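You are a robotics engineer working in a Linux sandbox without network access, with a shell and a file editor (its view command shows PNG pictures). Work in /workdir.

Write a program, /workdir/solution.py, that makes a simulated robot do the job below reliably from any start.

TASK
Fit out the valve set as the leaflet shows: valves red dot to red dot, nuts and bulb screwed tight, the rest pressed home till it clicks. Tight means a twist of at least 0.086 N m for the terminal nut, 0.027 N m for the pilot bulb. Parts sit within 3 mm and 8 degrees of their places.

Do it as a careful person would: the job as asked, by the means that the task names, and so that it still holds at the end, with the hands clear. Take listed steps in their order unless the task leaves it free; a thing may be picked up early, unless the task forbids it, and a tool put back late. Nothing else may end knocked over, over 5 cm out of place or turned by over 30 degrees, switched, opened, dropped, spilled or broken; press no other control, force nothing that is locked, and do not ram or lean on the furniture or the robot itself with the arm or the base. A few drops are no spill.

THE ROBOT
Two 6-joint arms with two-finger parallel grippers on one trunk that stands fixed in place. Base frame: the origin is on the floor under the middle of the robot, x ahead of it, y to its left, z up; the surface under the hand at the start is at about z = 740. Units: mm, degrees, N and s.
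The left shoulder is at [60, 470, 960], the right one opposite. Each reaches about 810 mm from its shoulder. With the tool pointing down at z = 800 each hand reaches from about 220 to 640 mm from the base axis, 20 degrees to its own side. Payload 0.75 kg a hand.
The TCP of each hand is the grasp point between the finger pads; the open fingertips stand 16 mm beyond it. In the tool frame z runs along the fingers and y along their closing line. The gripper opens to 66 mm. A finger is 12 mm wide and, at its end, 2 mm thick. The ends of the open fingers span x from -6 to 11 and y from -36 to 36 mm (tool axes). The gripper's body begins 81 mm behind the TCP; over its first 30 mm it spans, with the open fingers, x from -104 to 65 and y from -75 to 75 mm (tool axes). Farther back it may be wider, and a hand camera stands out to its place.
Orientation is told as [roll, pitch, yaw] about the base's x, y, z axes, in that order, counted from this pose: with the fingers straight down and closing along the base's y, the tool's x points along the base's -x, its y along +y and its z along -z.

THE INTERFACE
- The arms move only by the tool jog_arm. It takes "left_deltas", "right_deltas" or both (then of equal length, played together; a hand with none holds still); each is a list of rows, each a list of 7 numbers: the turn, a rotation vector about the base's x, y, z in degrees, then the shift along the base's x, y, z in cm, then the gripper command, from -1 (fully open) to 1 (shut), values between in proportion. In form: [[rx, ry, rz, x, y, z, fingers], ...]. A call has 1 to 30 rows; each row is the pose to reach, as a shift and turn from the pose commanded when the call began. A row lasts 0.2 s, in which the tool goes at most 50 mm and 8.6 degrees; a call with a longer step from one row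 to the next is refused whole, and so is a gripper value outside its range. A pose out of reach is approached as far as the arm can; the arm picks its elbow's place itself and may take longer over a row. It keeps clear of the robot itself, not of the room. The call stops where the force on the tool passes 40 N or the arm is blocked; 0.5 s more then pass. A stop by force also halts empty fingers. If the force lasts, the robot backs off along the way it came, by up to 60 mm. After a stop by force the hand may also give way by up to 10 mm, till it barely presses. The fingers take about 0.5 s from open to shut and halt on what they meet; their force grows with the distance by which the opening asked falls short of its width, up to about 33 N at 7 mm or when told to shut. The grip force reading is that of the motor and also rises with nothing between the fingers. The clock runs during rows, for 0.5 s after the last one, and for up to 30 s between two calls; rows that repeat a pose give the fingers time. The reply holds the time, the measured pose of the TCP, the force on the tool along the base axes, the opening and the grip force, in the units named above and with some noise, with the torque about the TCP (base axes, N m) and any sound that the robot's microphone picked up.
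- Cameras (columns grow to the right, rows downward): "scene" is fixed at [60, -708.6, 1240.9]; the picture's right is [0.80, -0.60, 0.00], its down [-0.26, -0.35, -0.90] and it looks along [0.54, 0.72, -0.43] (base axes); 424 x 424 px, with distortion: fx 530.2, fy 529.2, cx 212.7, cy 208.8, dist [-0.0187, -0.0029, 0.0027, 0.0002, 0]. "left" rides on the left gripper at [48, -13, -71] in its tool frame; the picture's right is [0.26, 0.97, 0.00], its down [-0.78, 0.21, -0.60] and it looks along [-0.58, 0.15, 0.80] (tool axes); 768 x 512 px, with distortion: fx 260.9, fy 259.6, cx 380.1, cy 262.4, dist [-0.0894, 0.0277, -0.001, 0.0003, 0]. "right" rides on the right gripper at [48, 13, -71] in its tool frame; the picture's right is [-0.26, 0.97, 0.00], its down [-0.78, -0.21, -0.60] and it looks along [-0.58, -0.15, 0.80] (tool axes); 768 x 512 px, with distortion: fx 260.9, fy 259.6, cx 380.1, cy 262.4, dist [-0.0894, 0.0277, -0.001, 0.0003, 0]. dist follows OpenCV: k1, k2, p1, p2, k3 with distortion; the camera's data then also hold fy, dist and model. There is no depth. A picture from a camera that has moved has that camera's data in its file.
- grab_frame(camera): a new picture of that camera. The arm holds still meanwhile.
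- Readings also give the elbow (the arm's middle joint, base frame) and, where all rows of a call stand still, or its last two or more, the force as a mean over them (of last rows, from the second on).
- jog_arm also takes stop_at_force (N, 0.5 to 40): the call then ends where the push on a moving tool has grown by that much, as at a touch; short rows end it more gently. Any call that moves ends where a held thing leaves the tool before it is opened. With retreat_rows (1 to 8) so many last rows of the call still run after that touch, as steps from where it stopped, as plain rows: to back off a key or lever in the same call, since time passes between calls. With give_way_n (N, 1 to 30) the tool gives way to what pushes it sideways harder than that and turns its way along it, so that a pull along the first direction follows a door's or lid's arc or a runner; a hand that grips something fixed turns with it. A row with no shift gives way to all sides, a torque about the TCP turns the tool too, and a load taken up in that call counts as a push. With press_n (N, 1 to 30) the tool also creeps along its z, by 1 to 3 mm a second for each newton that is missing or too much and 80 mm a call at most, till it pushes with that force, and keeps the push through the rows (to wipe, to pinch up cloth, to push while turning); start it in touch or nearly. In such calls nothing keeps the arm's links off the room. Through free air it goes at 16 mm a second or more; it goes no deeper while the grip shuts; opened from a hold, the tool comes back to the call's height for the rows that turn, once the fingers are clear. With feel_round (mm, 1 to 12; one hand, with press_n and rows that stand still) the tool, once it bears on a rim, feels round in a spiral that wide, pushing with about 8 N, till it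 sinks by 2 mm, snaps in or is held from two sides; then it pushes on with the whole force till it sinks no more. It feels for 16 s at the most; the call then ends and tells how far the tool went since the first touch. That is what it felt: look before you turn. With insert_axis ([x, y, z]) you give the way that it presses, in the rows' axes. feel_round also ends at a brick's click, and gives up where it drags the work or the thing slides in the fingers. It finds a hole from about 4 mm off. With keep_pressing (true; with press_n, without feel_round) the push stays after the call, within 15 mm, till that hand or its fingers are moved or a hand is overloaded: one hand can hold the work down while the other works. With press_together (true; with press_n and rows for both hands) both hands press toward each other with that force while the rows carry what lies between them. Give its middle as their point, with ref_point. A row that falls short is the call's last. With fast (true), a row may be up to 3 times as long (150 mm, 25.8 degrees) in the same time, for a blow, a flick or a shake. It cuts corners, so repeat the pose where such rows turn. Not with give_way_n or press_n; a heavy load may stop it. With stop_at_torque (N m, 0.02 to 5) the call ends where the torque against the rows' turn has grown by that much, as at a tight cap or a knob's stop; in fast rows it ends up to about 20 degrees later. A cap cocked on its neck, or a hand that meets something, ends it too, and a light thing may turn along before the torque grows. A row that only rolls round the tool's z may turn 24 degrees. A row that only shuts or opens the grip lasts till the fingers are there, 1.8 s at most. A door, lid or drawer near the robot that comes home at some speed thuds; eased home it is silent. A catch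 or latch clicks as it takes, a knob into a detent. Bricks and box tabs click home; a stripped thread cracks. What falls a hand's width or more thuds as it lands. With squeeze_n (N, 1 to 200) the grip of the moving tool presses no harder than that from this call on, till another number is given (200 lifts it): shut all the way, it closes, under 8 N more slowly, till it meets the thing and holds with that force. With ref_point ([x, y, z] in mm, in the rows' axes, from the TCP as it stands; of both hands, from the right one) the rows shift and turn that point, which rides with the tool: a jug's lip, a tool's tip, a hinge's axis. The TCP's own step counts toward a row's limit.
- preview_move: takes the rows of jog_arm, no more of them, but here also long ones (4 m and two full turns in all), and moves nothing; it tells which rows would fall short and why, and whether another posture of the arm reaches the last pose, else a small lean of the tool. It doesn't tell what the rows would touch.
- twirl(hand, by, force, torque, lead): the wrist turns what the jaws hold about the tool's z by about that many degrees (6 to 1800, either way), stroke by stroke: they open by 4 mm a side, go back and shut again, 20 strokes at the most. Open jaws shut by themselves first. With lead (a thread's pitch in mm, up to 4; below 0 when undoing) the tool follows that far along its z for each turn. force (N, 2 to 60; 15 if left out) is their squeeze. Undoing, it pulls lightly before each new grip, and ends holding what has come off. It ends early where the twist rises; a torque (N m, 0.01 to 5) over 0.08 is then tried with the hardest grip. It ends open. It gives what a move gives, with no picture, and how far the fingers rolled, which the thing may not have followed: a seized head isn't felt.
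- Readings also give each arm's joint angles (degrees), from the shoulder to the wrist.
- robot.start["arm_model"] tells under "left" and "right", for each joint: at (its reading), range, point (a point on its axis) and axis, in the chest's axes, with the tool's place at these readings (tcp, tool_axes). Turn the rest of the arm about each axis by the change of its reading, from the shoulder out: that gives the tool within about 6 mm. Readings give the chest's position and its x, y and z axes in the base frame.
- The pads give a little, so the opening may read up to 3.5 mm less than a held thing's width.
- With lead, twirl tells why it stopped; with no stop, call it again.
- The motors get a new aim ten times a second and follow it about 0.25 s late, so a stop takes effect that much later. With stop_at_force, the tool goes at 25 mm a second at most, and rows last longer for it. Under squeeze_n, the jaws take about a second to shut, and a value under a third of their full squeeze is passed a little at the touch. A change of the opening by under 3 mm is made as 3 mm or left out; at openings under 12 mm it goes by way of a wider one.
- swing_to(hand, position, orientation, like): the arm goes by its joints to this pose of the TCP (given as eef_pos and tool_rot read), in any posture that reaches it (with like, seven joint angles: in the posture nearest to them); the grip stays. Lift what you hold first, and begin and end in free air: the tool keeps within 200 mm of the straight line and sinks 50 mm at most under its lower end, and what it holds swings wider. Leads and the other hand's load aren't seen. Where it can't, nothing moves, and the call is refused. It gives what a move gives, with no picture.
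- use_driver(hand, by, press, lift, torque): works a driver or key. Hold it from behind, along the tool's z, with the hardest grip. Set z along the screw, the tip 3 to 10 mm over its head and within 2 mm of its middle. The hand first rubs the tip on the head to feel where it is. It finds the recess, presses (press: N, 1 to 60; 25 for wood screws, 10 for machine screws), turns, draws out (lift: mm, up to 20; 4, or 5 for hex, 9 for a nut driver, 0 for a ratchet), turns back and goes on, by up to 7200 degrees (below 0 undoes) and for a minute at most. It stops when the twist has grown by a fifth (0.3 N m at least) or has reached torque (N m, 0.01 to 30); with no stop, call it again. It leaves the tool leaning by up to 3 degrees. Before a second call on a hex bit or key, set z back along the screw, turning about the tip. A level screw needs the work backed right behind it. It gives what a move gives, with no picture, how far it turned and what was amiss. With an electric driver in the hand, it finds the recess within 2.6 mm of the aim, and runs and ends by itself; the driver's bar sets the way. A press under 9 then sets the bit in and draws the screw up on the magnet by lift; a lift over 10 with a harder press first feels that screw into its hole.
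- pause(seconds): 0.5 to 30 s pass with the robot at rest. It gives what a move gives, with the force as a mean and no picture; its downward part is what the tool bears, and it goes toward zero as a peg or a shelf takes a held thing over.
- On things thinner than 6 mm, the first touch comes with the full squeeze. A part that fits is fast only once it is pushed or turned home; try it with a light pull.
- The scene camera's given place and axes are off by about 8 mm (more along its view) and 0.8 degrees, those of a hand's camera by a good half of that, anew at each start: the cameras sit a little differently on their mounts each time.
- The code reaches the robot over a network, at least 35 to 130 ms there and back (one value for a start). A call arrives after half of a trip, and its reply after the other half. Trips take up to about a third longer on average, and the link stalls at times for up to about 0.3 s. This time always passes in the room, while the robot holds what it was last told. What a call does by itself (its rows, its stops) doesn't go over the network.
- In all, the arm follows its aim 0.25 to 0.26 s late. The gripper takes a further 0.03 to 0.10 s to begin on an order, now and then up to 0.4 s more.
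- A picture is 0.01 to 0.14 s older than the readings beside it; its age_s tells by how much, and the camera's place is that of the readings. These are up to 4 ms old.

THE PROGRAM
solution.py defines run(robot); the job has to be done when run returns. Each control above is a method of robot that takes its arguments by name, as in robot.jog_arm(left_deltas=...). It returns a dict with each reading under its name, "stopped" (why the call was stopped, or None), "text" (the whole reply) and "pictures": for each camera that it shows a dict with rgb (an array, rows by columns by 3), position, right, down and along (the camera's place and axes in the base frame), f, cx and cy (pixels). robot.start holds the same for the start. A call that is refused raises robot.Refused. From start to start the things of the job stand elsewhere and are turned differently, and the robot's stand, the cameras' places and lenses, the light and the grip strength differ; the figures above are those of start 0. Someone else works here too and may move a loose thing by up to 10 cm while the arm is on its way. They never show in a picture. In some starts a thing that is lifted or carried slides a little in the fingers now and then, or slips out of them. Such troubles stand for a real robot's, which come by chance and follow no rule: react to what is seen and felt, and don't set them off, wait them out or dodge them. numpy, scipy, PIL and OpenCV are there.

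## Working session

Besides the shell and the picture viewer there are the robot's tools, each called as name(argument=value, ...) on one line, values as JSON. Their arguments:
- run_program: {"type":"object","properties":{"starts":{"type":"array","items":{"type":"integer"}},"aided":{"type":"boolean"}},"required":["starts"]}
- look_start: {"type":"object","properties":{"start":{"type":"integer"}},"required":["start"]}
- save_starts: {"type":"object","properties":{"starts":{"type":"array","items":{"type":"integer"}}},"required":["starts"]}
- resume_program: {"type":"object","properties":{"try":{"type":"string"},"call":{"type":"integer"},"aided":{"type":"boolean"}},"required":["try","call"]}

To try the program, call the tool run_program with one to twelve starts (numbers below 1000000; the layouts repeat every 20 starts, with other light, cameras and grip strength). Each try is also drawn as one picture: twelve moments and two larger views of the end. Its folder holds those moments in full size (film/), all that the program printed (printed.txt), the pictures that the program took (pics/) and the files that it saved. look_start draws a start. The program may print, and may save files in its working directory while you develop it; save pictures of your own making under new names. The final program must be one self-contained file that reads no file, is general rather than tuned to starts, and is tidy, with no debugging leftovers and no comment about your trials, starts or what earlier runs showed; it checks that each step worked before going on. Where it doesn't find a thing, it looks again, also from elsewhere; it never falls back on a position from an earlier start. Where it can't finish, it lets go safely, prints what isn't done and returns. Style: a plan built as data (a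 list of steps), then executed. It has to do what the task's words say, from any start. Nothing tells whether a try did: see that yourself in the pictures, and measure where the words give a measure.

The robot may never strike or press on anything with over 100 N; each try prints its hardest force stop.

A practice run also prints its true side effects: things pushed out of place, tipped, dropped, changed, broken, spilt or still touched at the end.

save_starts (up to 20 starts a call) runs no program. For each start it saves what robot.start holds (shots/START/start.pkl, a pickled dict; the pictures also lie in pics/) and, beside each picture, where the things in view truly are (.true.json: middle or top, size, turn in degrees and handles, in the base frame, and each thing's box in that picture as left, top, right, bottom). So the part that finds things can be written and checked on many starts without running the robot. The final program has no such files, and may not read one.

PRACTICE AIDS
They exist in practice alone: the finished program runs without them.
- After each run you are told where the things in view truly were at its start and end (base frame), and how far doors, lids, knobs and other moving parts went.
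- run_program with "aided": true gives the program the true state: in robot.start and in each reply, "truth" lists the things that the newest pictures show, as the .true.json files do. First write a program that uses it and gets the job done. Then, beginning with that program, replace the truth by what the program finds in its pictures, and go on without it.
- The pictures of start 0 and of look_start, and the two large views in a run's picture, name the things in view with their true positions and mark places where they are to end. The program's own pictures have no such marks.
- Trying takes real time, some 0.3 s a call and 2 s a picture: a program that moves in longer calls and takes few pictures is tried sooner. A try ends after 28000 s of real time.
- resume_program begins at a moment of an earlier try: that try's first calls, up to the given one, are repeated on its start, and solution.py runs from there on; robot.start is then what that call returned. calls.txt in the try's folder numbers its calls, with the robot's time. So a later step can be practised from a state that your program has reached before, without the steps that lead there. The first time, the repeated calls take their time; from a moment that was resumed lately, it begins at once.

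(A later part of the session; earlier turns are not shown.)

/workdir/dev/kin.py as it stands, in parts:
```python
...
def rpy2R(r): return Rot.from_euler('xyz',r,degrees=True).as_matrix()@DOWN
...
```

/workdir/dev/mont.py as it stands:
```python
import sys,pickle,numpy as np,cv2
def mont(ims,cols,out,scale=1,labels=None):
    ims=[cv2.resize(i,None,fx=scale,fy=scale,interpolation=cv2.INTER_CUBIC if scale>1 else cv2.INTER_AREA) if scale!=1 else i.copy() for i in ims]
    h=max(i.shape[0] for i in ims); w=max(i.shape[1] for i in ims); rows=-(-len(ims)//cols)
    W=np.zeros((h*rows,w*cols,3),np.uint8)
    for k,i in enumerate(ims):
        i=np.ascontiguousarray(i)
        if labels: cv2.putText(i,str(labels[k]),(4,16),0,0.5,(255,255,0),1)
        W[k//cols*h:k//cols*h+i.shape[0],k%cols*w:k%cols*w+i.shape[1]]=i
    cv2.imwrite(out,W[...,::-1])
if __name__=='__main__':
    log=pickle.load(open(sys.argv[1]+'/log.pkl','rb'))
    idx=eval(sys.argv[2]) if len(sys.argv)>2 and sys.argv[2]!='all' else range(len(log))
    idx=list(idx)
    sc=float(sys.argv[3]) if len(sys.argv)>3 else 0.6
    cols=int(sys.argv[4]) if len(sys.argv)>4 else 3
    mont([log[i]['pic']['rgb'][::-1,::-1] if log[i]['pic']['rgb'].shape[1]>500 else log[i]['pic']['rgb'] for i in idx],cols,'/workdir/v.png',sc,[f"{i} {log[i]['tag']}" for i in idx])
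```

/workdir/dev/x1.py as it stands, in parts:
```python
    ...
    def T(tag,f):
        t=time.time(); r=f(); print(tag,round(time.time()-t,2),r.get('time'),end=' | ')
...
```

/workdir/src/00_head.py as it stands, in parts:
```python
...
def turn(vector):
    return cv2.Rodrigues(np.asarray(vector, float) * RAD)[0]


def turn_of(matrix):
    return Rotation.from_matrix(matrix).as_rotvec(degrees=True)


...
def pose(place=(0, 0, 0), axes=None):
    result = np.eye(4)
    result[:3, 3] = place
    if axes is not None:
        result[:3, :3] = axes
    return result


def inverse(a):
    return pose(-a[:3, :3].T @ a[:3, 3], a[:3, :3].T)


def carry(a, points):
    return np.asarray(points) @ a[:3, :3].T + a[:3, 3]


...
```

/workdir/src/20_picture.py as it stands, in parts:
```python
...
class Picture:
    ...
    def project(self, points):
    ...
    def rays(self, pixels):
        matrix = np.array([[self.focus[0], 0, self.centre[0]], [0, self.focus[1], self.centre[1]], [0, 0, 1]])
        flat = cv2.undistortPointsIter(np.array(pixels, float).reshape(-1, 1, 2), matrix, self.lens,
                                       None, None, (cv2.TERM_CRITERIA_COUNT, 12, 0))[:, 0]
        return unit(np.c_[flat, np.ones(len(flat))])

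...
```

View /workdir/v.png

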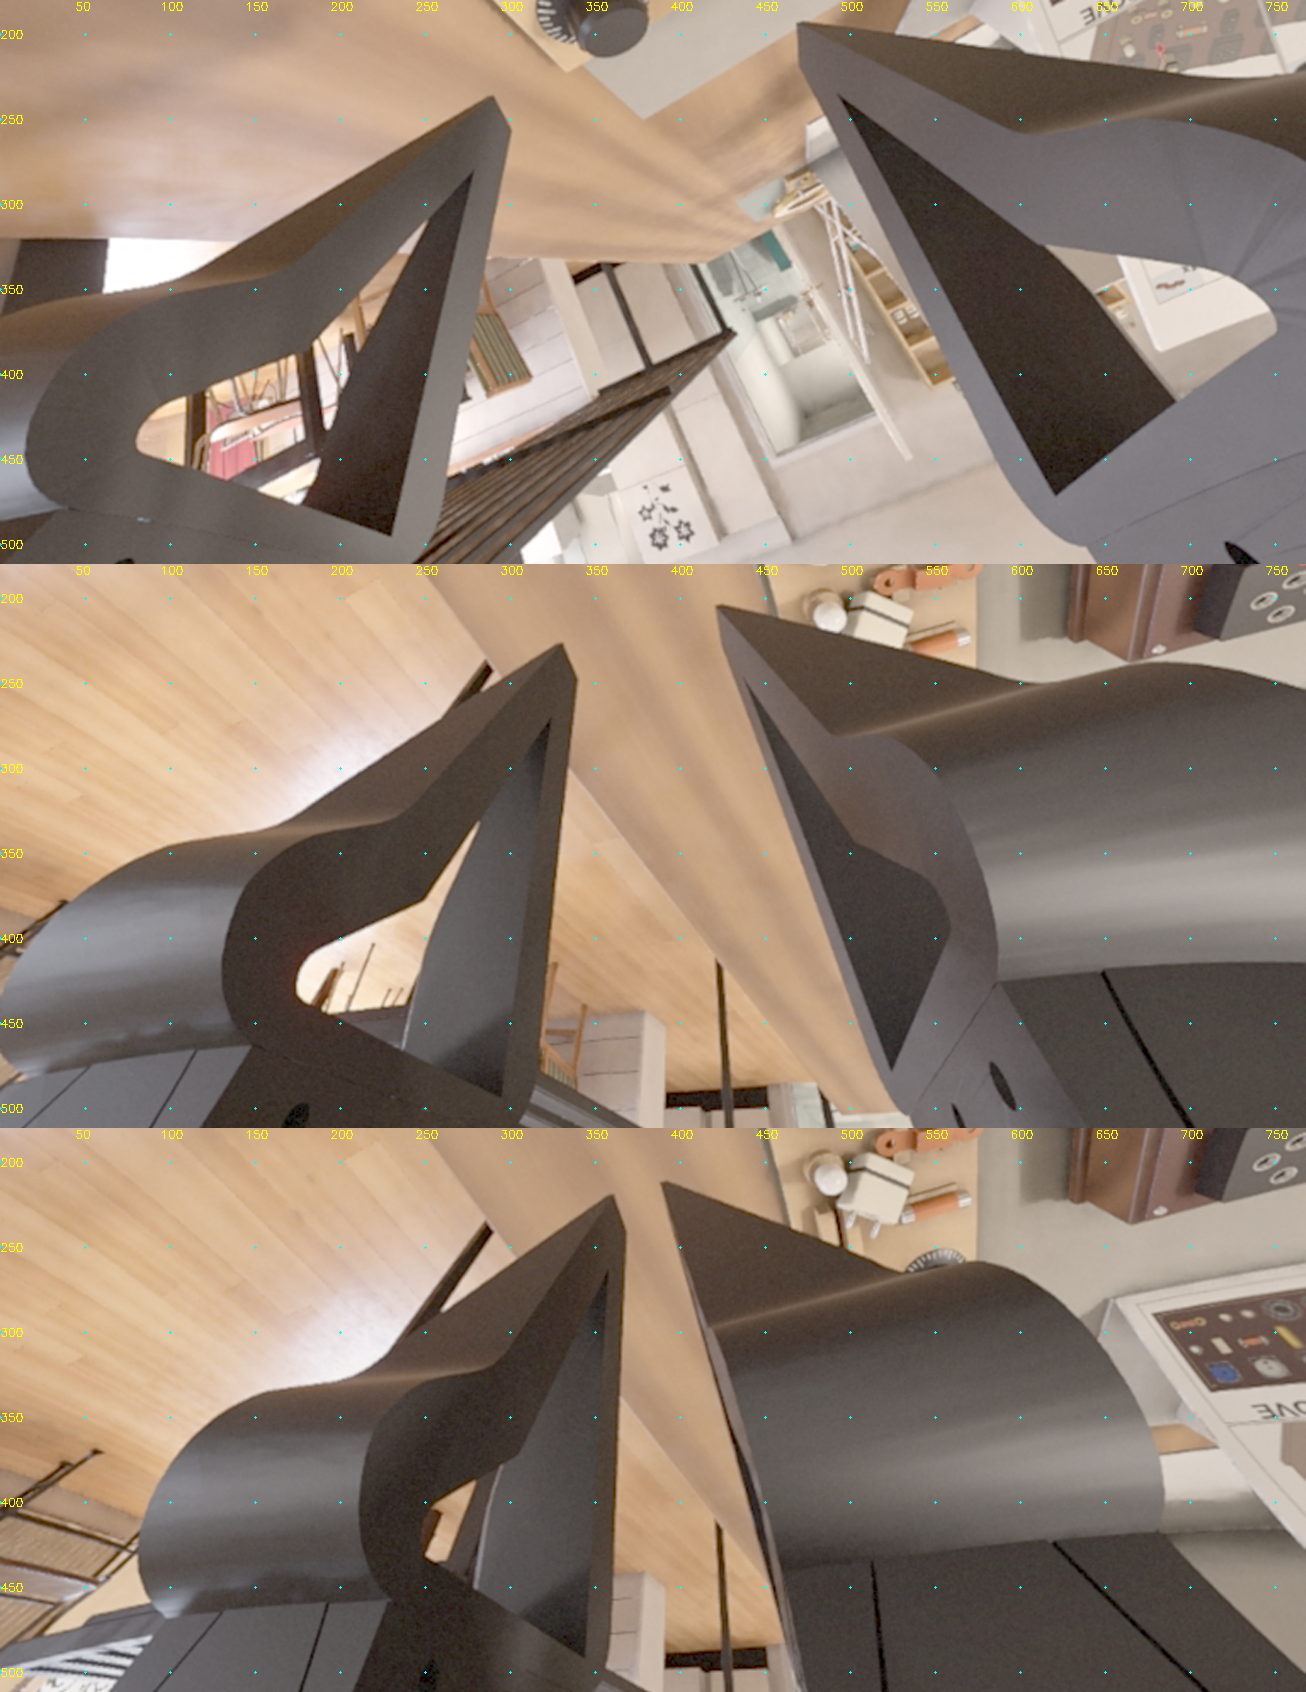

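```bash
cd /workdir/dev; python3 - <<'E'
from lib import *
from kin import rpy2R
from scipy.optimize import least_squares
log=pickle.load(open('runs/005_start14/log.pkl','rb'))
pic=Picture(log[13]['pic'])
for i in (13,29,31,14,33,44,57):
    r=log[i]['read']; s=log[i]['side']; T=pose(r[s+'_eef_pos'],rpy2R(r[s+'_tool_rot'])); M=inverse(T)@Picture(log[i]['pic']).told
    print(s,r[s+'_grip_width'],M[:3,3],np.array2string(M[:3,:3].T.ravel(),precision=4),turn_of(M[:3,:3]))
    if i==13: M0=M
obs={'A':[(-33,290,236.5),(33,469.5,193),(-16.5,331,227),(16.5,421.5,204),(-5,360.5,219.5),(5,388.5,211.5)],
'B':[(-33,300.5,257),(33,470,218),(-16.5,339.5,248),(16.5,425,228),(-5,368,241)],
'C':[(-33,166,343),(33,600,258),(-16.5,234,330),(16.5,491,281),(-5,290,320)],
'in':[(-33,230,495),(33,621,471),(-16.5,295,494),(16.5,524,477),(-5,344,491)],
'base':[(-33,40,479),(-16.5,148,463),(16.5,587,426),(-5,230,457)]}
def res(x):
    M=pose([48,13+x[0],-71],M0[:3,:3]@turn(x[1:4]))
    o=[]
    for k,(n,L) in enumerate(obs.items()):
        for y,u,v in L: o+=list(pic.project(carry(inverse(M),np.array([x[5+2*k],y+np.sign(y)*x[4],x[6+2*k]])))-[u,v])
    return np.r_[o,x[1:4]/.5]
r=least_squares(res,np.r_[np.zeros(5),[6,16,-6,16,15,-25,0,-60,30,-60]]); print(r.x,r.fun)
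M=pose([48,13+r.x[0],-71],M0[:3,:3]@turn(r.x[1:4]))
def back(y,pts):
    d=pic.rays(pts)@M[:3,:3].T; return (M[:3,3]+d*((y-M[1,3])/d[:,1])[:,None])[:,[0,2]]
print(back(-33,[(290,236.5),(166,343),(120,352),(80,368),(45,395),(22,425),(15,447),(22,468),(40,479),(256,497),(262,470),(280,360),(300.5,257)]))
E
```

```text
right 66.0 [ 48.19  13.44 -70.71] [-0.256   0.9667  0.0015 -0.7763 -0.2046 -0.5962 -0.5761 -0.1538  0.8028] [-25.58 -33.39 100.77]
right 33.0 [ 47.88  13.22 -70.68] [-0.2567  0.9665  0.0014 -0.7756 -0.2051 -0.5969 -0.5766 -0.1543  0.8023] [-25.61 -33.45 100.81]
right 10.0 [ 47.82  13.42 -71.06] [-0.2572  0.9664  0.0015 -0.7759 -0.2056 -0.5964 -0.576  -0.1545  0.8027] [-25.57 -33.42 100.84]
right 66.0 [ 47.76  13.89 -72.07] [-0.2581  0.9661 -0.0023 -0.7737 -0.2082 -0.5984 -0.5786 -0.1527  0.8012] [-25.86 -33.43 100.93]
left 66.0 [ 48.42 -12.86 -71.13] [ 0.2545  0.9671  0.0004 -0.7768  0.2046 -0.5955 -0.576   0.1512  0.8033] [-31.06 -23.97  72.53]
left 66.0 [ 48.39 -12.92 -70.71] [ 0.2552  0.9669  0.0007 -0.777   0.2055 -0.5951 -0.5755  0.1513  0.8037] [-31.03 -23.95  72.49]
left 0.0 [ 48.28 -12.96 -70.84] [ 0.2561  0.9667  0.0011 -0.7763  0.2063 -0.5957 -0.576   0.1517  0.8032] [-31.05 -23.98  72.42]
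[ -0.76   0.17   0.7    0.15   7.01  -1.96  34.68 -14.22  34.89  17.63 -40.12 -16.89 -58.48  19.16 -61.91] [ 6.87 -1.84  0.31  0.34 -1.33 -0.46 10.31 -1.88 -6.93  1.21 17.35 -3.3   7.03 -1.98  1.28 -0.01 -0.7  -0.17 10.47 -2.04 -6.51  1.64  0.43 -1.57  0.06  1.05  0.9  -0.46  3.8  -0.29 -0.46 -0.12 -1.47
  3.26 -1.83 -3.34 -0.37  0.97 -0.27 -0.34  1.01  1.26 -6.25  4.    3.65  1.49 -9.76 -4.48  4.58  0.94  0.34  1.39  0.3 ]
[[  7.48  14.59]
 [ 21.59 -44.51]
 [ 26.52 -49.64]
 [ 28.84 -53.51]
 [ 29.22 -56.96]
 [ 28.37 -59.55]
 [ 27.14 -61.05]
 [ 25.05 -62.29]
 [ 22.84 -62.84]
 [-16.97 -58.49]
 [-16.4  -53.61]
 [-10.39 -27.55]
 [ -2.27  14.28]]
```

```bash
cd /workdir && ls -la . src dev runs && wc -l src/*.py dev/*.py
```

```text
.:
total 14120
drwxr-xr-x  9 agent agent    4096 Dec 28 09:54 .
drwxr-xr-x 22 root  root     4096 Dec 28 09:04 ..
drwx------  3 agent agent    4096 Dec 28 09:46 .config
drwxr-xr-x  2 agent agent    4096 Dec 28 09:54 dev
-rw-r--r--  1 agent agent 3149536 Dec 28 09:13 m1.png
-rw-r--r--  1 agent agent 2174776 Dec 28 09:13 m2.png
drwxr-xr-x  2 agent agent    4096 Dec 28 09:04 pics
drwxr-xr-x 13 agent agent    4096 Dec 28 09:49 runs
drwxr-xr-x 22 agent agent    4096 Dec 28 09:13 shots
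-rw-r--r--  1 agent agent     800 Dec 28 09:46 solution.py
drwxr-xr-x  2 agent agent    4096 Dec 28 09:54 src
drwxr-xr-x  3 agent agent    4096 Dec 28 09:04 start0
-rw-r--r--  1 agent agent    2858 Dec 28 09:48 top.log
-rw-r--r--  1 agent agent 2514043 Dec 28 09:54 v.png
-rw-r--r--  1 agent agent 3379591 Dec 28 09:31 v2.png
-rw-r--r--  1 agent agent 1596975 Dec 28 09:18 v_007.png
-rw-r--r--  1 agent agent 1587258 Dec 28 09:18 v_016.png

dev:
total 52
drwxr-xr-x 2 agent agent 4096 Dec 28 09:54 .
drwxr-xr-x 9 agent agent 4096 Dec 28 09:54 ..
-rw-r--r-- 1 agent agent  562 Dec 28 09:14 geo.py
-rw-r--r-- 1 agent agent 1905 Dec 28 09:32 kin.py
-rw-r--r-- 1 agent agent 1141 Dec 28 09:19 kin0.py
-rw-r--r-- 1 agent agent 1564 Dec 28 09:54 lib.py
-rw-r--r-- 1 agent agent 2404 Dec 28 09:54 models.py
-rw-r--r-- 1 agent agent 1083 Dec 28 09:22 mont.py
-rw-r--r-- 1 agent agent 1150 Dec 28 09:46 plot.py
-rw-r--r-- 1 agent agent 1174 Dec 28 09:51 rect.py
-rw-r--r-- 1 agent agent  520 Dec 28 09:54 t1.py
-rw-r--r-- 1 agent agent  800 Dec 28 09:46 x1.py
-rw-r--r-- 1 agent agent 3033 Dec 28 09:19 x_base.py

runs:
total 52
drwxr-xr-x 13 agent agent 4096 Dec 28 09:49 .
drwxr-xr-x  9 agent agent 4096 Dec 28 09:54 ..
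drwxr-xr-x  3 agent agent 4096 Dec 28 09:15 002_start6
drwxr-xr-x  4 agent agent 4096 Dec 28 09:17 003_start0
drwxr-xr-x  4 agent agent 4096 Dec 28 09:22 004_start0
drwxr-xr-x  4 agent agent 4096 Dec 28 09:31 005_start14
drwxr-xr-x  4 agent agent 4096 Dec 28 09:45 006_start14
drwxr-xr-x  4 agent agent 4096 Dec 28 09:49 007_start114
drwxr-xr-x  4 agent agent 4096 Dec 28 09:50 007_start14
drwxr-xr-x  4 agent agent 4096 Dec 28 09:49 007_start34
drwxr-xr-x  4 agent agent 4096 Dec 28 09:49 007_start54
drwxr-xr-x  4 agent agent 4096 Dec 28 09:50 007_start74
drwxr-xr-x  4 agent agent 4096 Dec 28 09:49 007_start94

src:
total 36
drwxr-xr-x 2 agent agent  4096 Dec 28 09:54 .
drwxr-xr-x 9 agent agent  4096 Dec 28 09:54 ..
-rw-r--r-- 1 agent agent  2112 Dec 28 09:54 00_head.py
-rw-r--r-- 1 agent agent  9775 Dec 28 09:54 10_shape.py
-rw-r--r-- 1 agent agent 12022 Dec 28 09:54 20_picture.py
   98 src/00_head.py
  173 src/10_shape.py
  215 src/20_picture.py
   13 dev/geo.py
   34 dev/kin.py
   23 dev/kin0.py
   25 dev/lib.py
   32 dev/models.py
   17 dev/mont.py
   18 dev/plot.py
   17 dev/rect.py
    9 dev/t1.py
   16 dev/x1.py
   55 dev/x_base.py
  745 total
```

```bash
cd /workdir && cat src/00_head.py src/10_shape.py
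```

```text
import itertools
from dataclasses import dataclass, field

import cv2
import numpy as np
from scipy.spatial import ConvexHull
from scipy.spatial.transform import Rotation

cv2.setNumThreads(1)

# ----------------------------------------------------------------------------------------
# Poses: 4 x 4 matrices in mm. A twist is (shift in mm, rotation vector in degrees).
# ----------------------------------------------------------------------------------------
RAD = np.pi / 180
UP = np.array([0.0, 0.0, 1.0])
TABLE = 740.0


def turn(vector):
    return cv2.Rodrigues(np.asarray(vector, float) * RAD)[0]


def turn_of(matrix):
    return Rotation.from_matrix(matrix).as_rotvec(degrees=True)


def rx(angle):
    return turn((angle, 0, 0))


def ry(angle):
    return turn((0, angle, 0))


def rz(angle):
    return turn((0, 0, angle))


def pose(place=(0, 0, 0), axes=None):
    result = np.eye(4)
    result[:3, 3] = place
    if axes is not None:
        result[:3, :3] = axes
    return result


def inverse(a):
    return pose(-a[:3, :3].T @ a[:3, 3], a[:3, :3].T)


def carry(a, points):
    return np.asarray(points) @ a[:3, :3].T + a[:3, 3]


def twisted(a, twist):
    """The pose a, moved by a twist in its own axes."""
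    return a @ pose(twist[:3], turn(twist[3:]))


def twist_between(a, b):
    step = inverse(a) @ b
    return np.r_[step[:3, 3], turn_of(step[:3, :3])]


def skew(v):
    return np.array([[0, -v[2], v[1]], [v[2], 0, -v[0]], [-v[1], v[0], 0]])


def adjoint(a):
    """Takes a twist in the frame a to the same motion told in a's parent frame."""
    axes = a[:3, :3]
    return np.block([[axes, skew(a[:3, 3]) @ axes * RAD], [np.zeros((3, 3)), axes]])


def shifted(a, shift):
    return pose(shift) @ a


def norm(v):
    return float(np.linalg.norm(v))


def unit(v):
    return v / np.maximum(np.linalg.norm(v, axis=-1, keepdims=True), 1e-9)


def wrap(angle, period=360.0):
    return (angle + period / 2) % period - period / 2


def heading(v):
    return np.arctan2(v[1], v[0]) / RAD


def angle_between(a, b):
    return np.arccos(np.clip(unit(a) @ unit(b), -1, 1)) / RAD


# ----------------------------------------------------------------------------------------
# Solid models: convex blocks and cones, with points along the edges that a camera can see
# ----------------------------------------------------------------------------------------
FACES = 14


class Shape:
    def __init__(self):
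        self.blocks, self.cones, self.edges, self.flanks, self.solids = [], [], [], [], []

    def _solid(self, middle, radius, colour):
        self.solids.append(np.r_[middle, radius, colour])
        return len(self.solids) - 1

    def _edge(self, points, tangents, owner):
        count = len(points)
        self.edges.append(np.c_[points, np.broadcast_to(tangents, (count, 3)),
                                np.full(count, owner), np.arange(count)])

    def line(self, a, b, owner, gap=2.0, trim=0.0):
        a, b = np.asarray(a, float), np.asarray(b, float)
        length = norm(b - a)
        count = max(1, int((length - 2 * trim) / gap + 0.37))
        along = trim + (np.arange(count) + 0.5) / count * (length - 2 * trim)
        self._edge(a + np.outer(along, unit(b - a)), (b - a) / length * gap, owner)

    def hull(self, corners, colour):
        corners = np.asarray(corners, float)
        planes = ConvexHull(corners).equations
        planes = planes[np.sort(np.unique(planes.round(4) + 0.0, axis=0, return_index=True)[1])][:FACES]
        middle = (corners.min(0) + corners.max(0)) / 2
        owner = self._solid(middle, np.linalg.norm(corners - middle, axis=1).max(), colour)
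        self.blocks.append((owner, np.r_[planes, np.repeat(planes[:1], FACES - len(planes), 0)]))
        return owner

    def box(self, x, y, z, colour, rounded=0.0, gap=2.0, frame=None, foot=True):
        """A box between the given limits; its upright edges may be rounded."""
        frame = np.eye(4) if frame is None else frame
        ring = [(x[0], y[0]), (x[1], y[0]), (x[1], y[1]), (x[0], y[1])]
        owner = self.hull(carry(frame, [(*c, h) for c in ring for h in z]), colour)
        for a, b in zip(ring, ring[1:] + ring[:1]):
            for h in (z if foot else z[1:]):
                self.line(*carry(frame, [(*a, h), (*b, h)]), owner, gap, rounded + 0.3)
            if not rounded and z[1] - z[0] > 2.5:
                self.line(*carry(frame, [(*a, z[0]), (*a, z[1])]), owner, gap, 0.3)
        return self

    def lathe(self, frame, profile, colour, rims=None, gap=1.6, outline=True):
        """A body turned about the frame's z from (radius, height) pairs; rims lists its sharp edges."""
        frame = pose((*frame, 0)) if len(frame) == 2 else frame
        axis, owners = frame[:3, 2], []
        for (r0, z0), (r1, z1) in zip(profile, profile[1:]):
            if z1 - z0 > 1e-6:
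                foot = frame[:3, 3] + axis * z0
                owner = self._solid(foot + axis * (z1 - z0) / 2, np.hypot(max(r0, r1), (z1 - z0) / 2), colour)
                self.cones.append(np.r_[owner, foot, axis, z1 - z0, r0, r1])
                length = np.hypot(z1 - z0, r1 - r0)
                count = int(length / gap + 0.37) if outline and z1 - z0 > 0.9 else 0
                self.flanks += [(len(self.cones) - 1, (k + 0.5) / count, side, gap / length, k)
                                for k in range(count) for side in (-1, 1)]
            owners.append(len(self.solids) - 1 if z1 - z0 > 1e-6 else None)
        for k in (range(len(profile)) if rims is None else rims):
            radius, height = profile[k]
            owner = next(o for o in (owners[k - 1] if k else None, *owners[k:k + 1]) if o is not None)
            count = max(8, int(2 * np.pi * radius / gap + 0.37))
            a = (np.arange(count) + 0.5) * 2 * np.pi / count
            points = np.c_[radius * np.cos(a), radius * np.sin(a), np.full(count, height)]
            tangents = np.c_[-np.sin(a), np.cos(a), 0 * a] * 2 * np.pi * radius / count
            self._edge(carry(frame, points), tangents @ frame[:3, :3].T, owner)
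        return self

    def disc(self, frame, radius, height, colour):
        return self.lathe(frame, [(radius, height - 0.3), (radius, height + 0.05)], colour, [1])

    def done(self):
        self.solids = np.array(self.solids)
        self.block_ids = np.array([b[0] for b in self.blocks], int)
        self.blocks = np.array([b[1] for b in self.blocks]).reshape(-1, FACES, 4)
        self.cones = np.array(self.cones).reshape(-1, 10)
        self.edges = np.concatenate(self.edges + [np.zeros((0, 8))])
        self.flanks = np.array(self.flanks).reshape(-1, 5)
        return self

    def contour(self, eye):
        """Rows of (point, tangent, solid, count along the edge): sharp edges and outlines seen from eye."""
        cone, (_, part, side, step, count) = self.cones[self.flanks[:, 0].astype(int)], self.flanks.T
        foot, axis, height, r0, r1 = cone[:, 1:4], cone[:, 4:7], cone[:, 7], cone[:, 8], cone[:, 9]
        rise = ((eye - foot) * axis).sum(1)
        across = eye - foot - rise[:, None] * axis
        cos = (r0 + (r1 - r0) / height * rise) / np.maximum(np.linalg.norm(across, axis=1), 1e-6)
        out = unit(across)
        out = out * cos[:, None] + np.cross(axis, out) * (side * np.sqrt(np.clip(1 - cos ** 2, 0, 1)))[:, None]
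        slope = axis * height[:, None] + out * (r1 - r0)[:, None]
        tangent = slope * (step * (abs(cos) < 1))[:, None]
        return np.r_[self.edges, np.c_[foot + out * r0[:, None] + slope * part[:, None], tangent, cone[:, 0], count]]


class Sight:
    """Shapes placed in a camera's frame, for casting rays from the camera."""

    def __init__(self, placed):
        solids, blocks, cones, self.first, rows = [], [], [], [], []
        count = blocks_so_far = cones_so_far = 0
        for shape, at in placed:
            axes = at[:3, :3]
            solids.append(np.c_[carry(at, shape.solids[:, :3]), shape.solids[:, 3:]])
            normals = shape.blocks[..., :3] @ axes.T
            blocks.append(np.concatenate([normals, (normals @ at[:3, 3] - shape.blocks[..., 3])[..., None]], 2))
            cones.append(np.c_[carry(at, shape.cones[:, 1:4]), shape.cones[:, 4:7] @ axes.T, shape.cones[:, 7:]])
            row = np.zeros(len(shape.solids), int)
            row[shape.block_ids] = blocks_so_far + np.arange(len(shape.blocks))
            row[shape.cones[:, 0].astype(int)] = -1 - cones_so_far - np.arange(len(shape.cones))
            rows.append(row)
            self.first.append(count)
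            count += len(shape.solids)
            blocks_so_far += len(shape.blocks)
            cones_so_far += len(shape.cones)
        self.first.append(count)
        self.solids, self.blocks, self.cones = (np.concatenate(x).astype('f4') for x in (solids, blocks, cones))
        self.rows = np.concatenate(rows)

    def _hit_blocks(self, rays, planes):
        rate = np.einsum('nkj,nj->nk', planes[..., :3], rays)
        reach = planes[..., 3] / np.where(abs(rate) < 1e-7, 1e-7, rate)
        entry = np.where(rate <= -1e-7, reach, -1e6)
        face = entry.argmax(1)
        pick = np.arange(len(rays))
        near, far = entry[pick, face], np.where(rate > -1e-7, reach, 1e6).min(1)
        return np.where((near < far) & (near > 0), near, np.inf), planes[pick, face, :3]

    def _hit_cones(self, rays, cones):
        cones = cones.astype(float)
        foot, axis, height, r0, r1 = cones[:, :3], cones[:, 3:6], cones[:, 6], cones[:, 7], cones[:, 8]
        rate, base, k = (rays * axis).sum(1), (foot * axis).sum(1), (r1 - r0) / height
        rate = np.where(abs(rate) < 1e-7, 1e-7, rate)
        a = 1 - (1 + k * k) * rate ** 2
        a = np.where(abs(a) < 1e-9, 1e-9, a)
        b = -(rays * foot).sum(1) + rate * base - (r0 - k * base) * k * rate
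        c = (foot * foot).sum(1) - base ** 2 - (r0 - k * base) ** 2
        square = b * b - a * c
        root = np.sqrt(np.maximum(square, 0))
        t = np.array([(-b - root) / a, (-b + root) / a, base / rate, (base + height) / rate])
        z = t[:2] * rate - base
        good = np.r_[(square > 0) & (z >= 0) & (z <= height), a * t[2:] ** 2 + 2 * b * t[2:] + c <= 0]
        t = np.where(good & (t > 0), t, np.inf)
        face, near = t.argmin(0), t.min(0)
        out = rays * np.minimum(near, 1e4)[:, None] - foot
        out = unit(unit(out - (out * axis).sum(1)[:, None] * axis) - k[:, None] * axis)
        return near, np.where((face < 2)[:, None], out, axis * (2 * face - 5)[:, None])

    def cast(self, rays):
        """For each unit ray: the distance to the first solid, its number (or -1) and its normal there."""
        rays = rays.astype('f4')
        middle, radius = self.solids[:, :3], self.solids[:, 3]
        clear = (middle ** 2).sum(1) - radius ** 2
        ray, solid = np.nonzero(rays @ middle.T > np.where(clear > 0, np.sqrt(abs(clear)), -1e6).astype('f4'))
        row = self.rows[solid]
        block = row >= 0
        reach, normal = np.empty(len(ray)), np.empty((len(ray), 3))
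        reach[block], normal[block] = self._hit_blocks(rays[ray[block]], self.blocks[row[block]])
        reach[~block], normal[~block] = self._hit_cones(rays[ray[~block]], self.cones[-1 - row[~block]])
        order = np.nonzero(np.isfinite(reach))[0]
        order = order[np.argsort(-reach[order])]
        distance, which, facing = np.full(len(rays), np.inf), np.full(len(rays), -1), np.zeros((len(rays), 3))
        distance[ray[order]], which[ray[order]], facing[ray[order]] = reach[order], solid[order], normal[order]
        return distance, which, facing

    def colours(self, which, facing, up):
        """The colours to be expected, lit from above; a bench of middle tone lies behind all."""
        lit = self.solids[which, 4:7] * (0.62 + 0.38 * np.clip(facing @ up, -0.4, 1))[:, None]
        return np.where((which >= 0)[:, None], lit, BENCH[:3])
```

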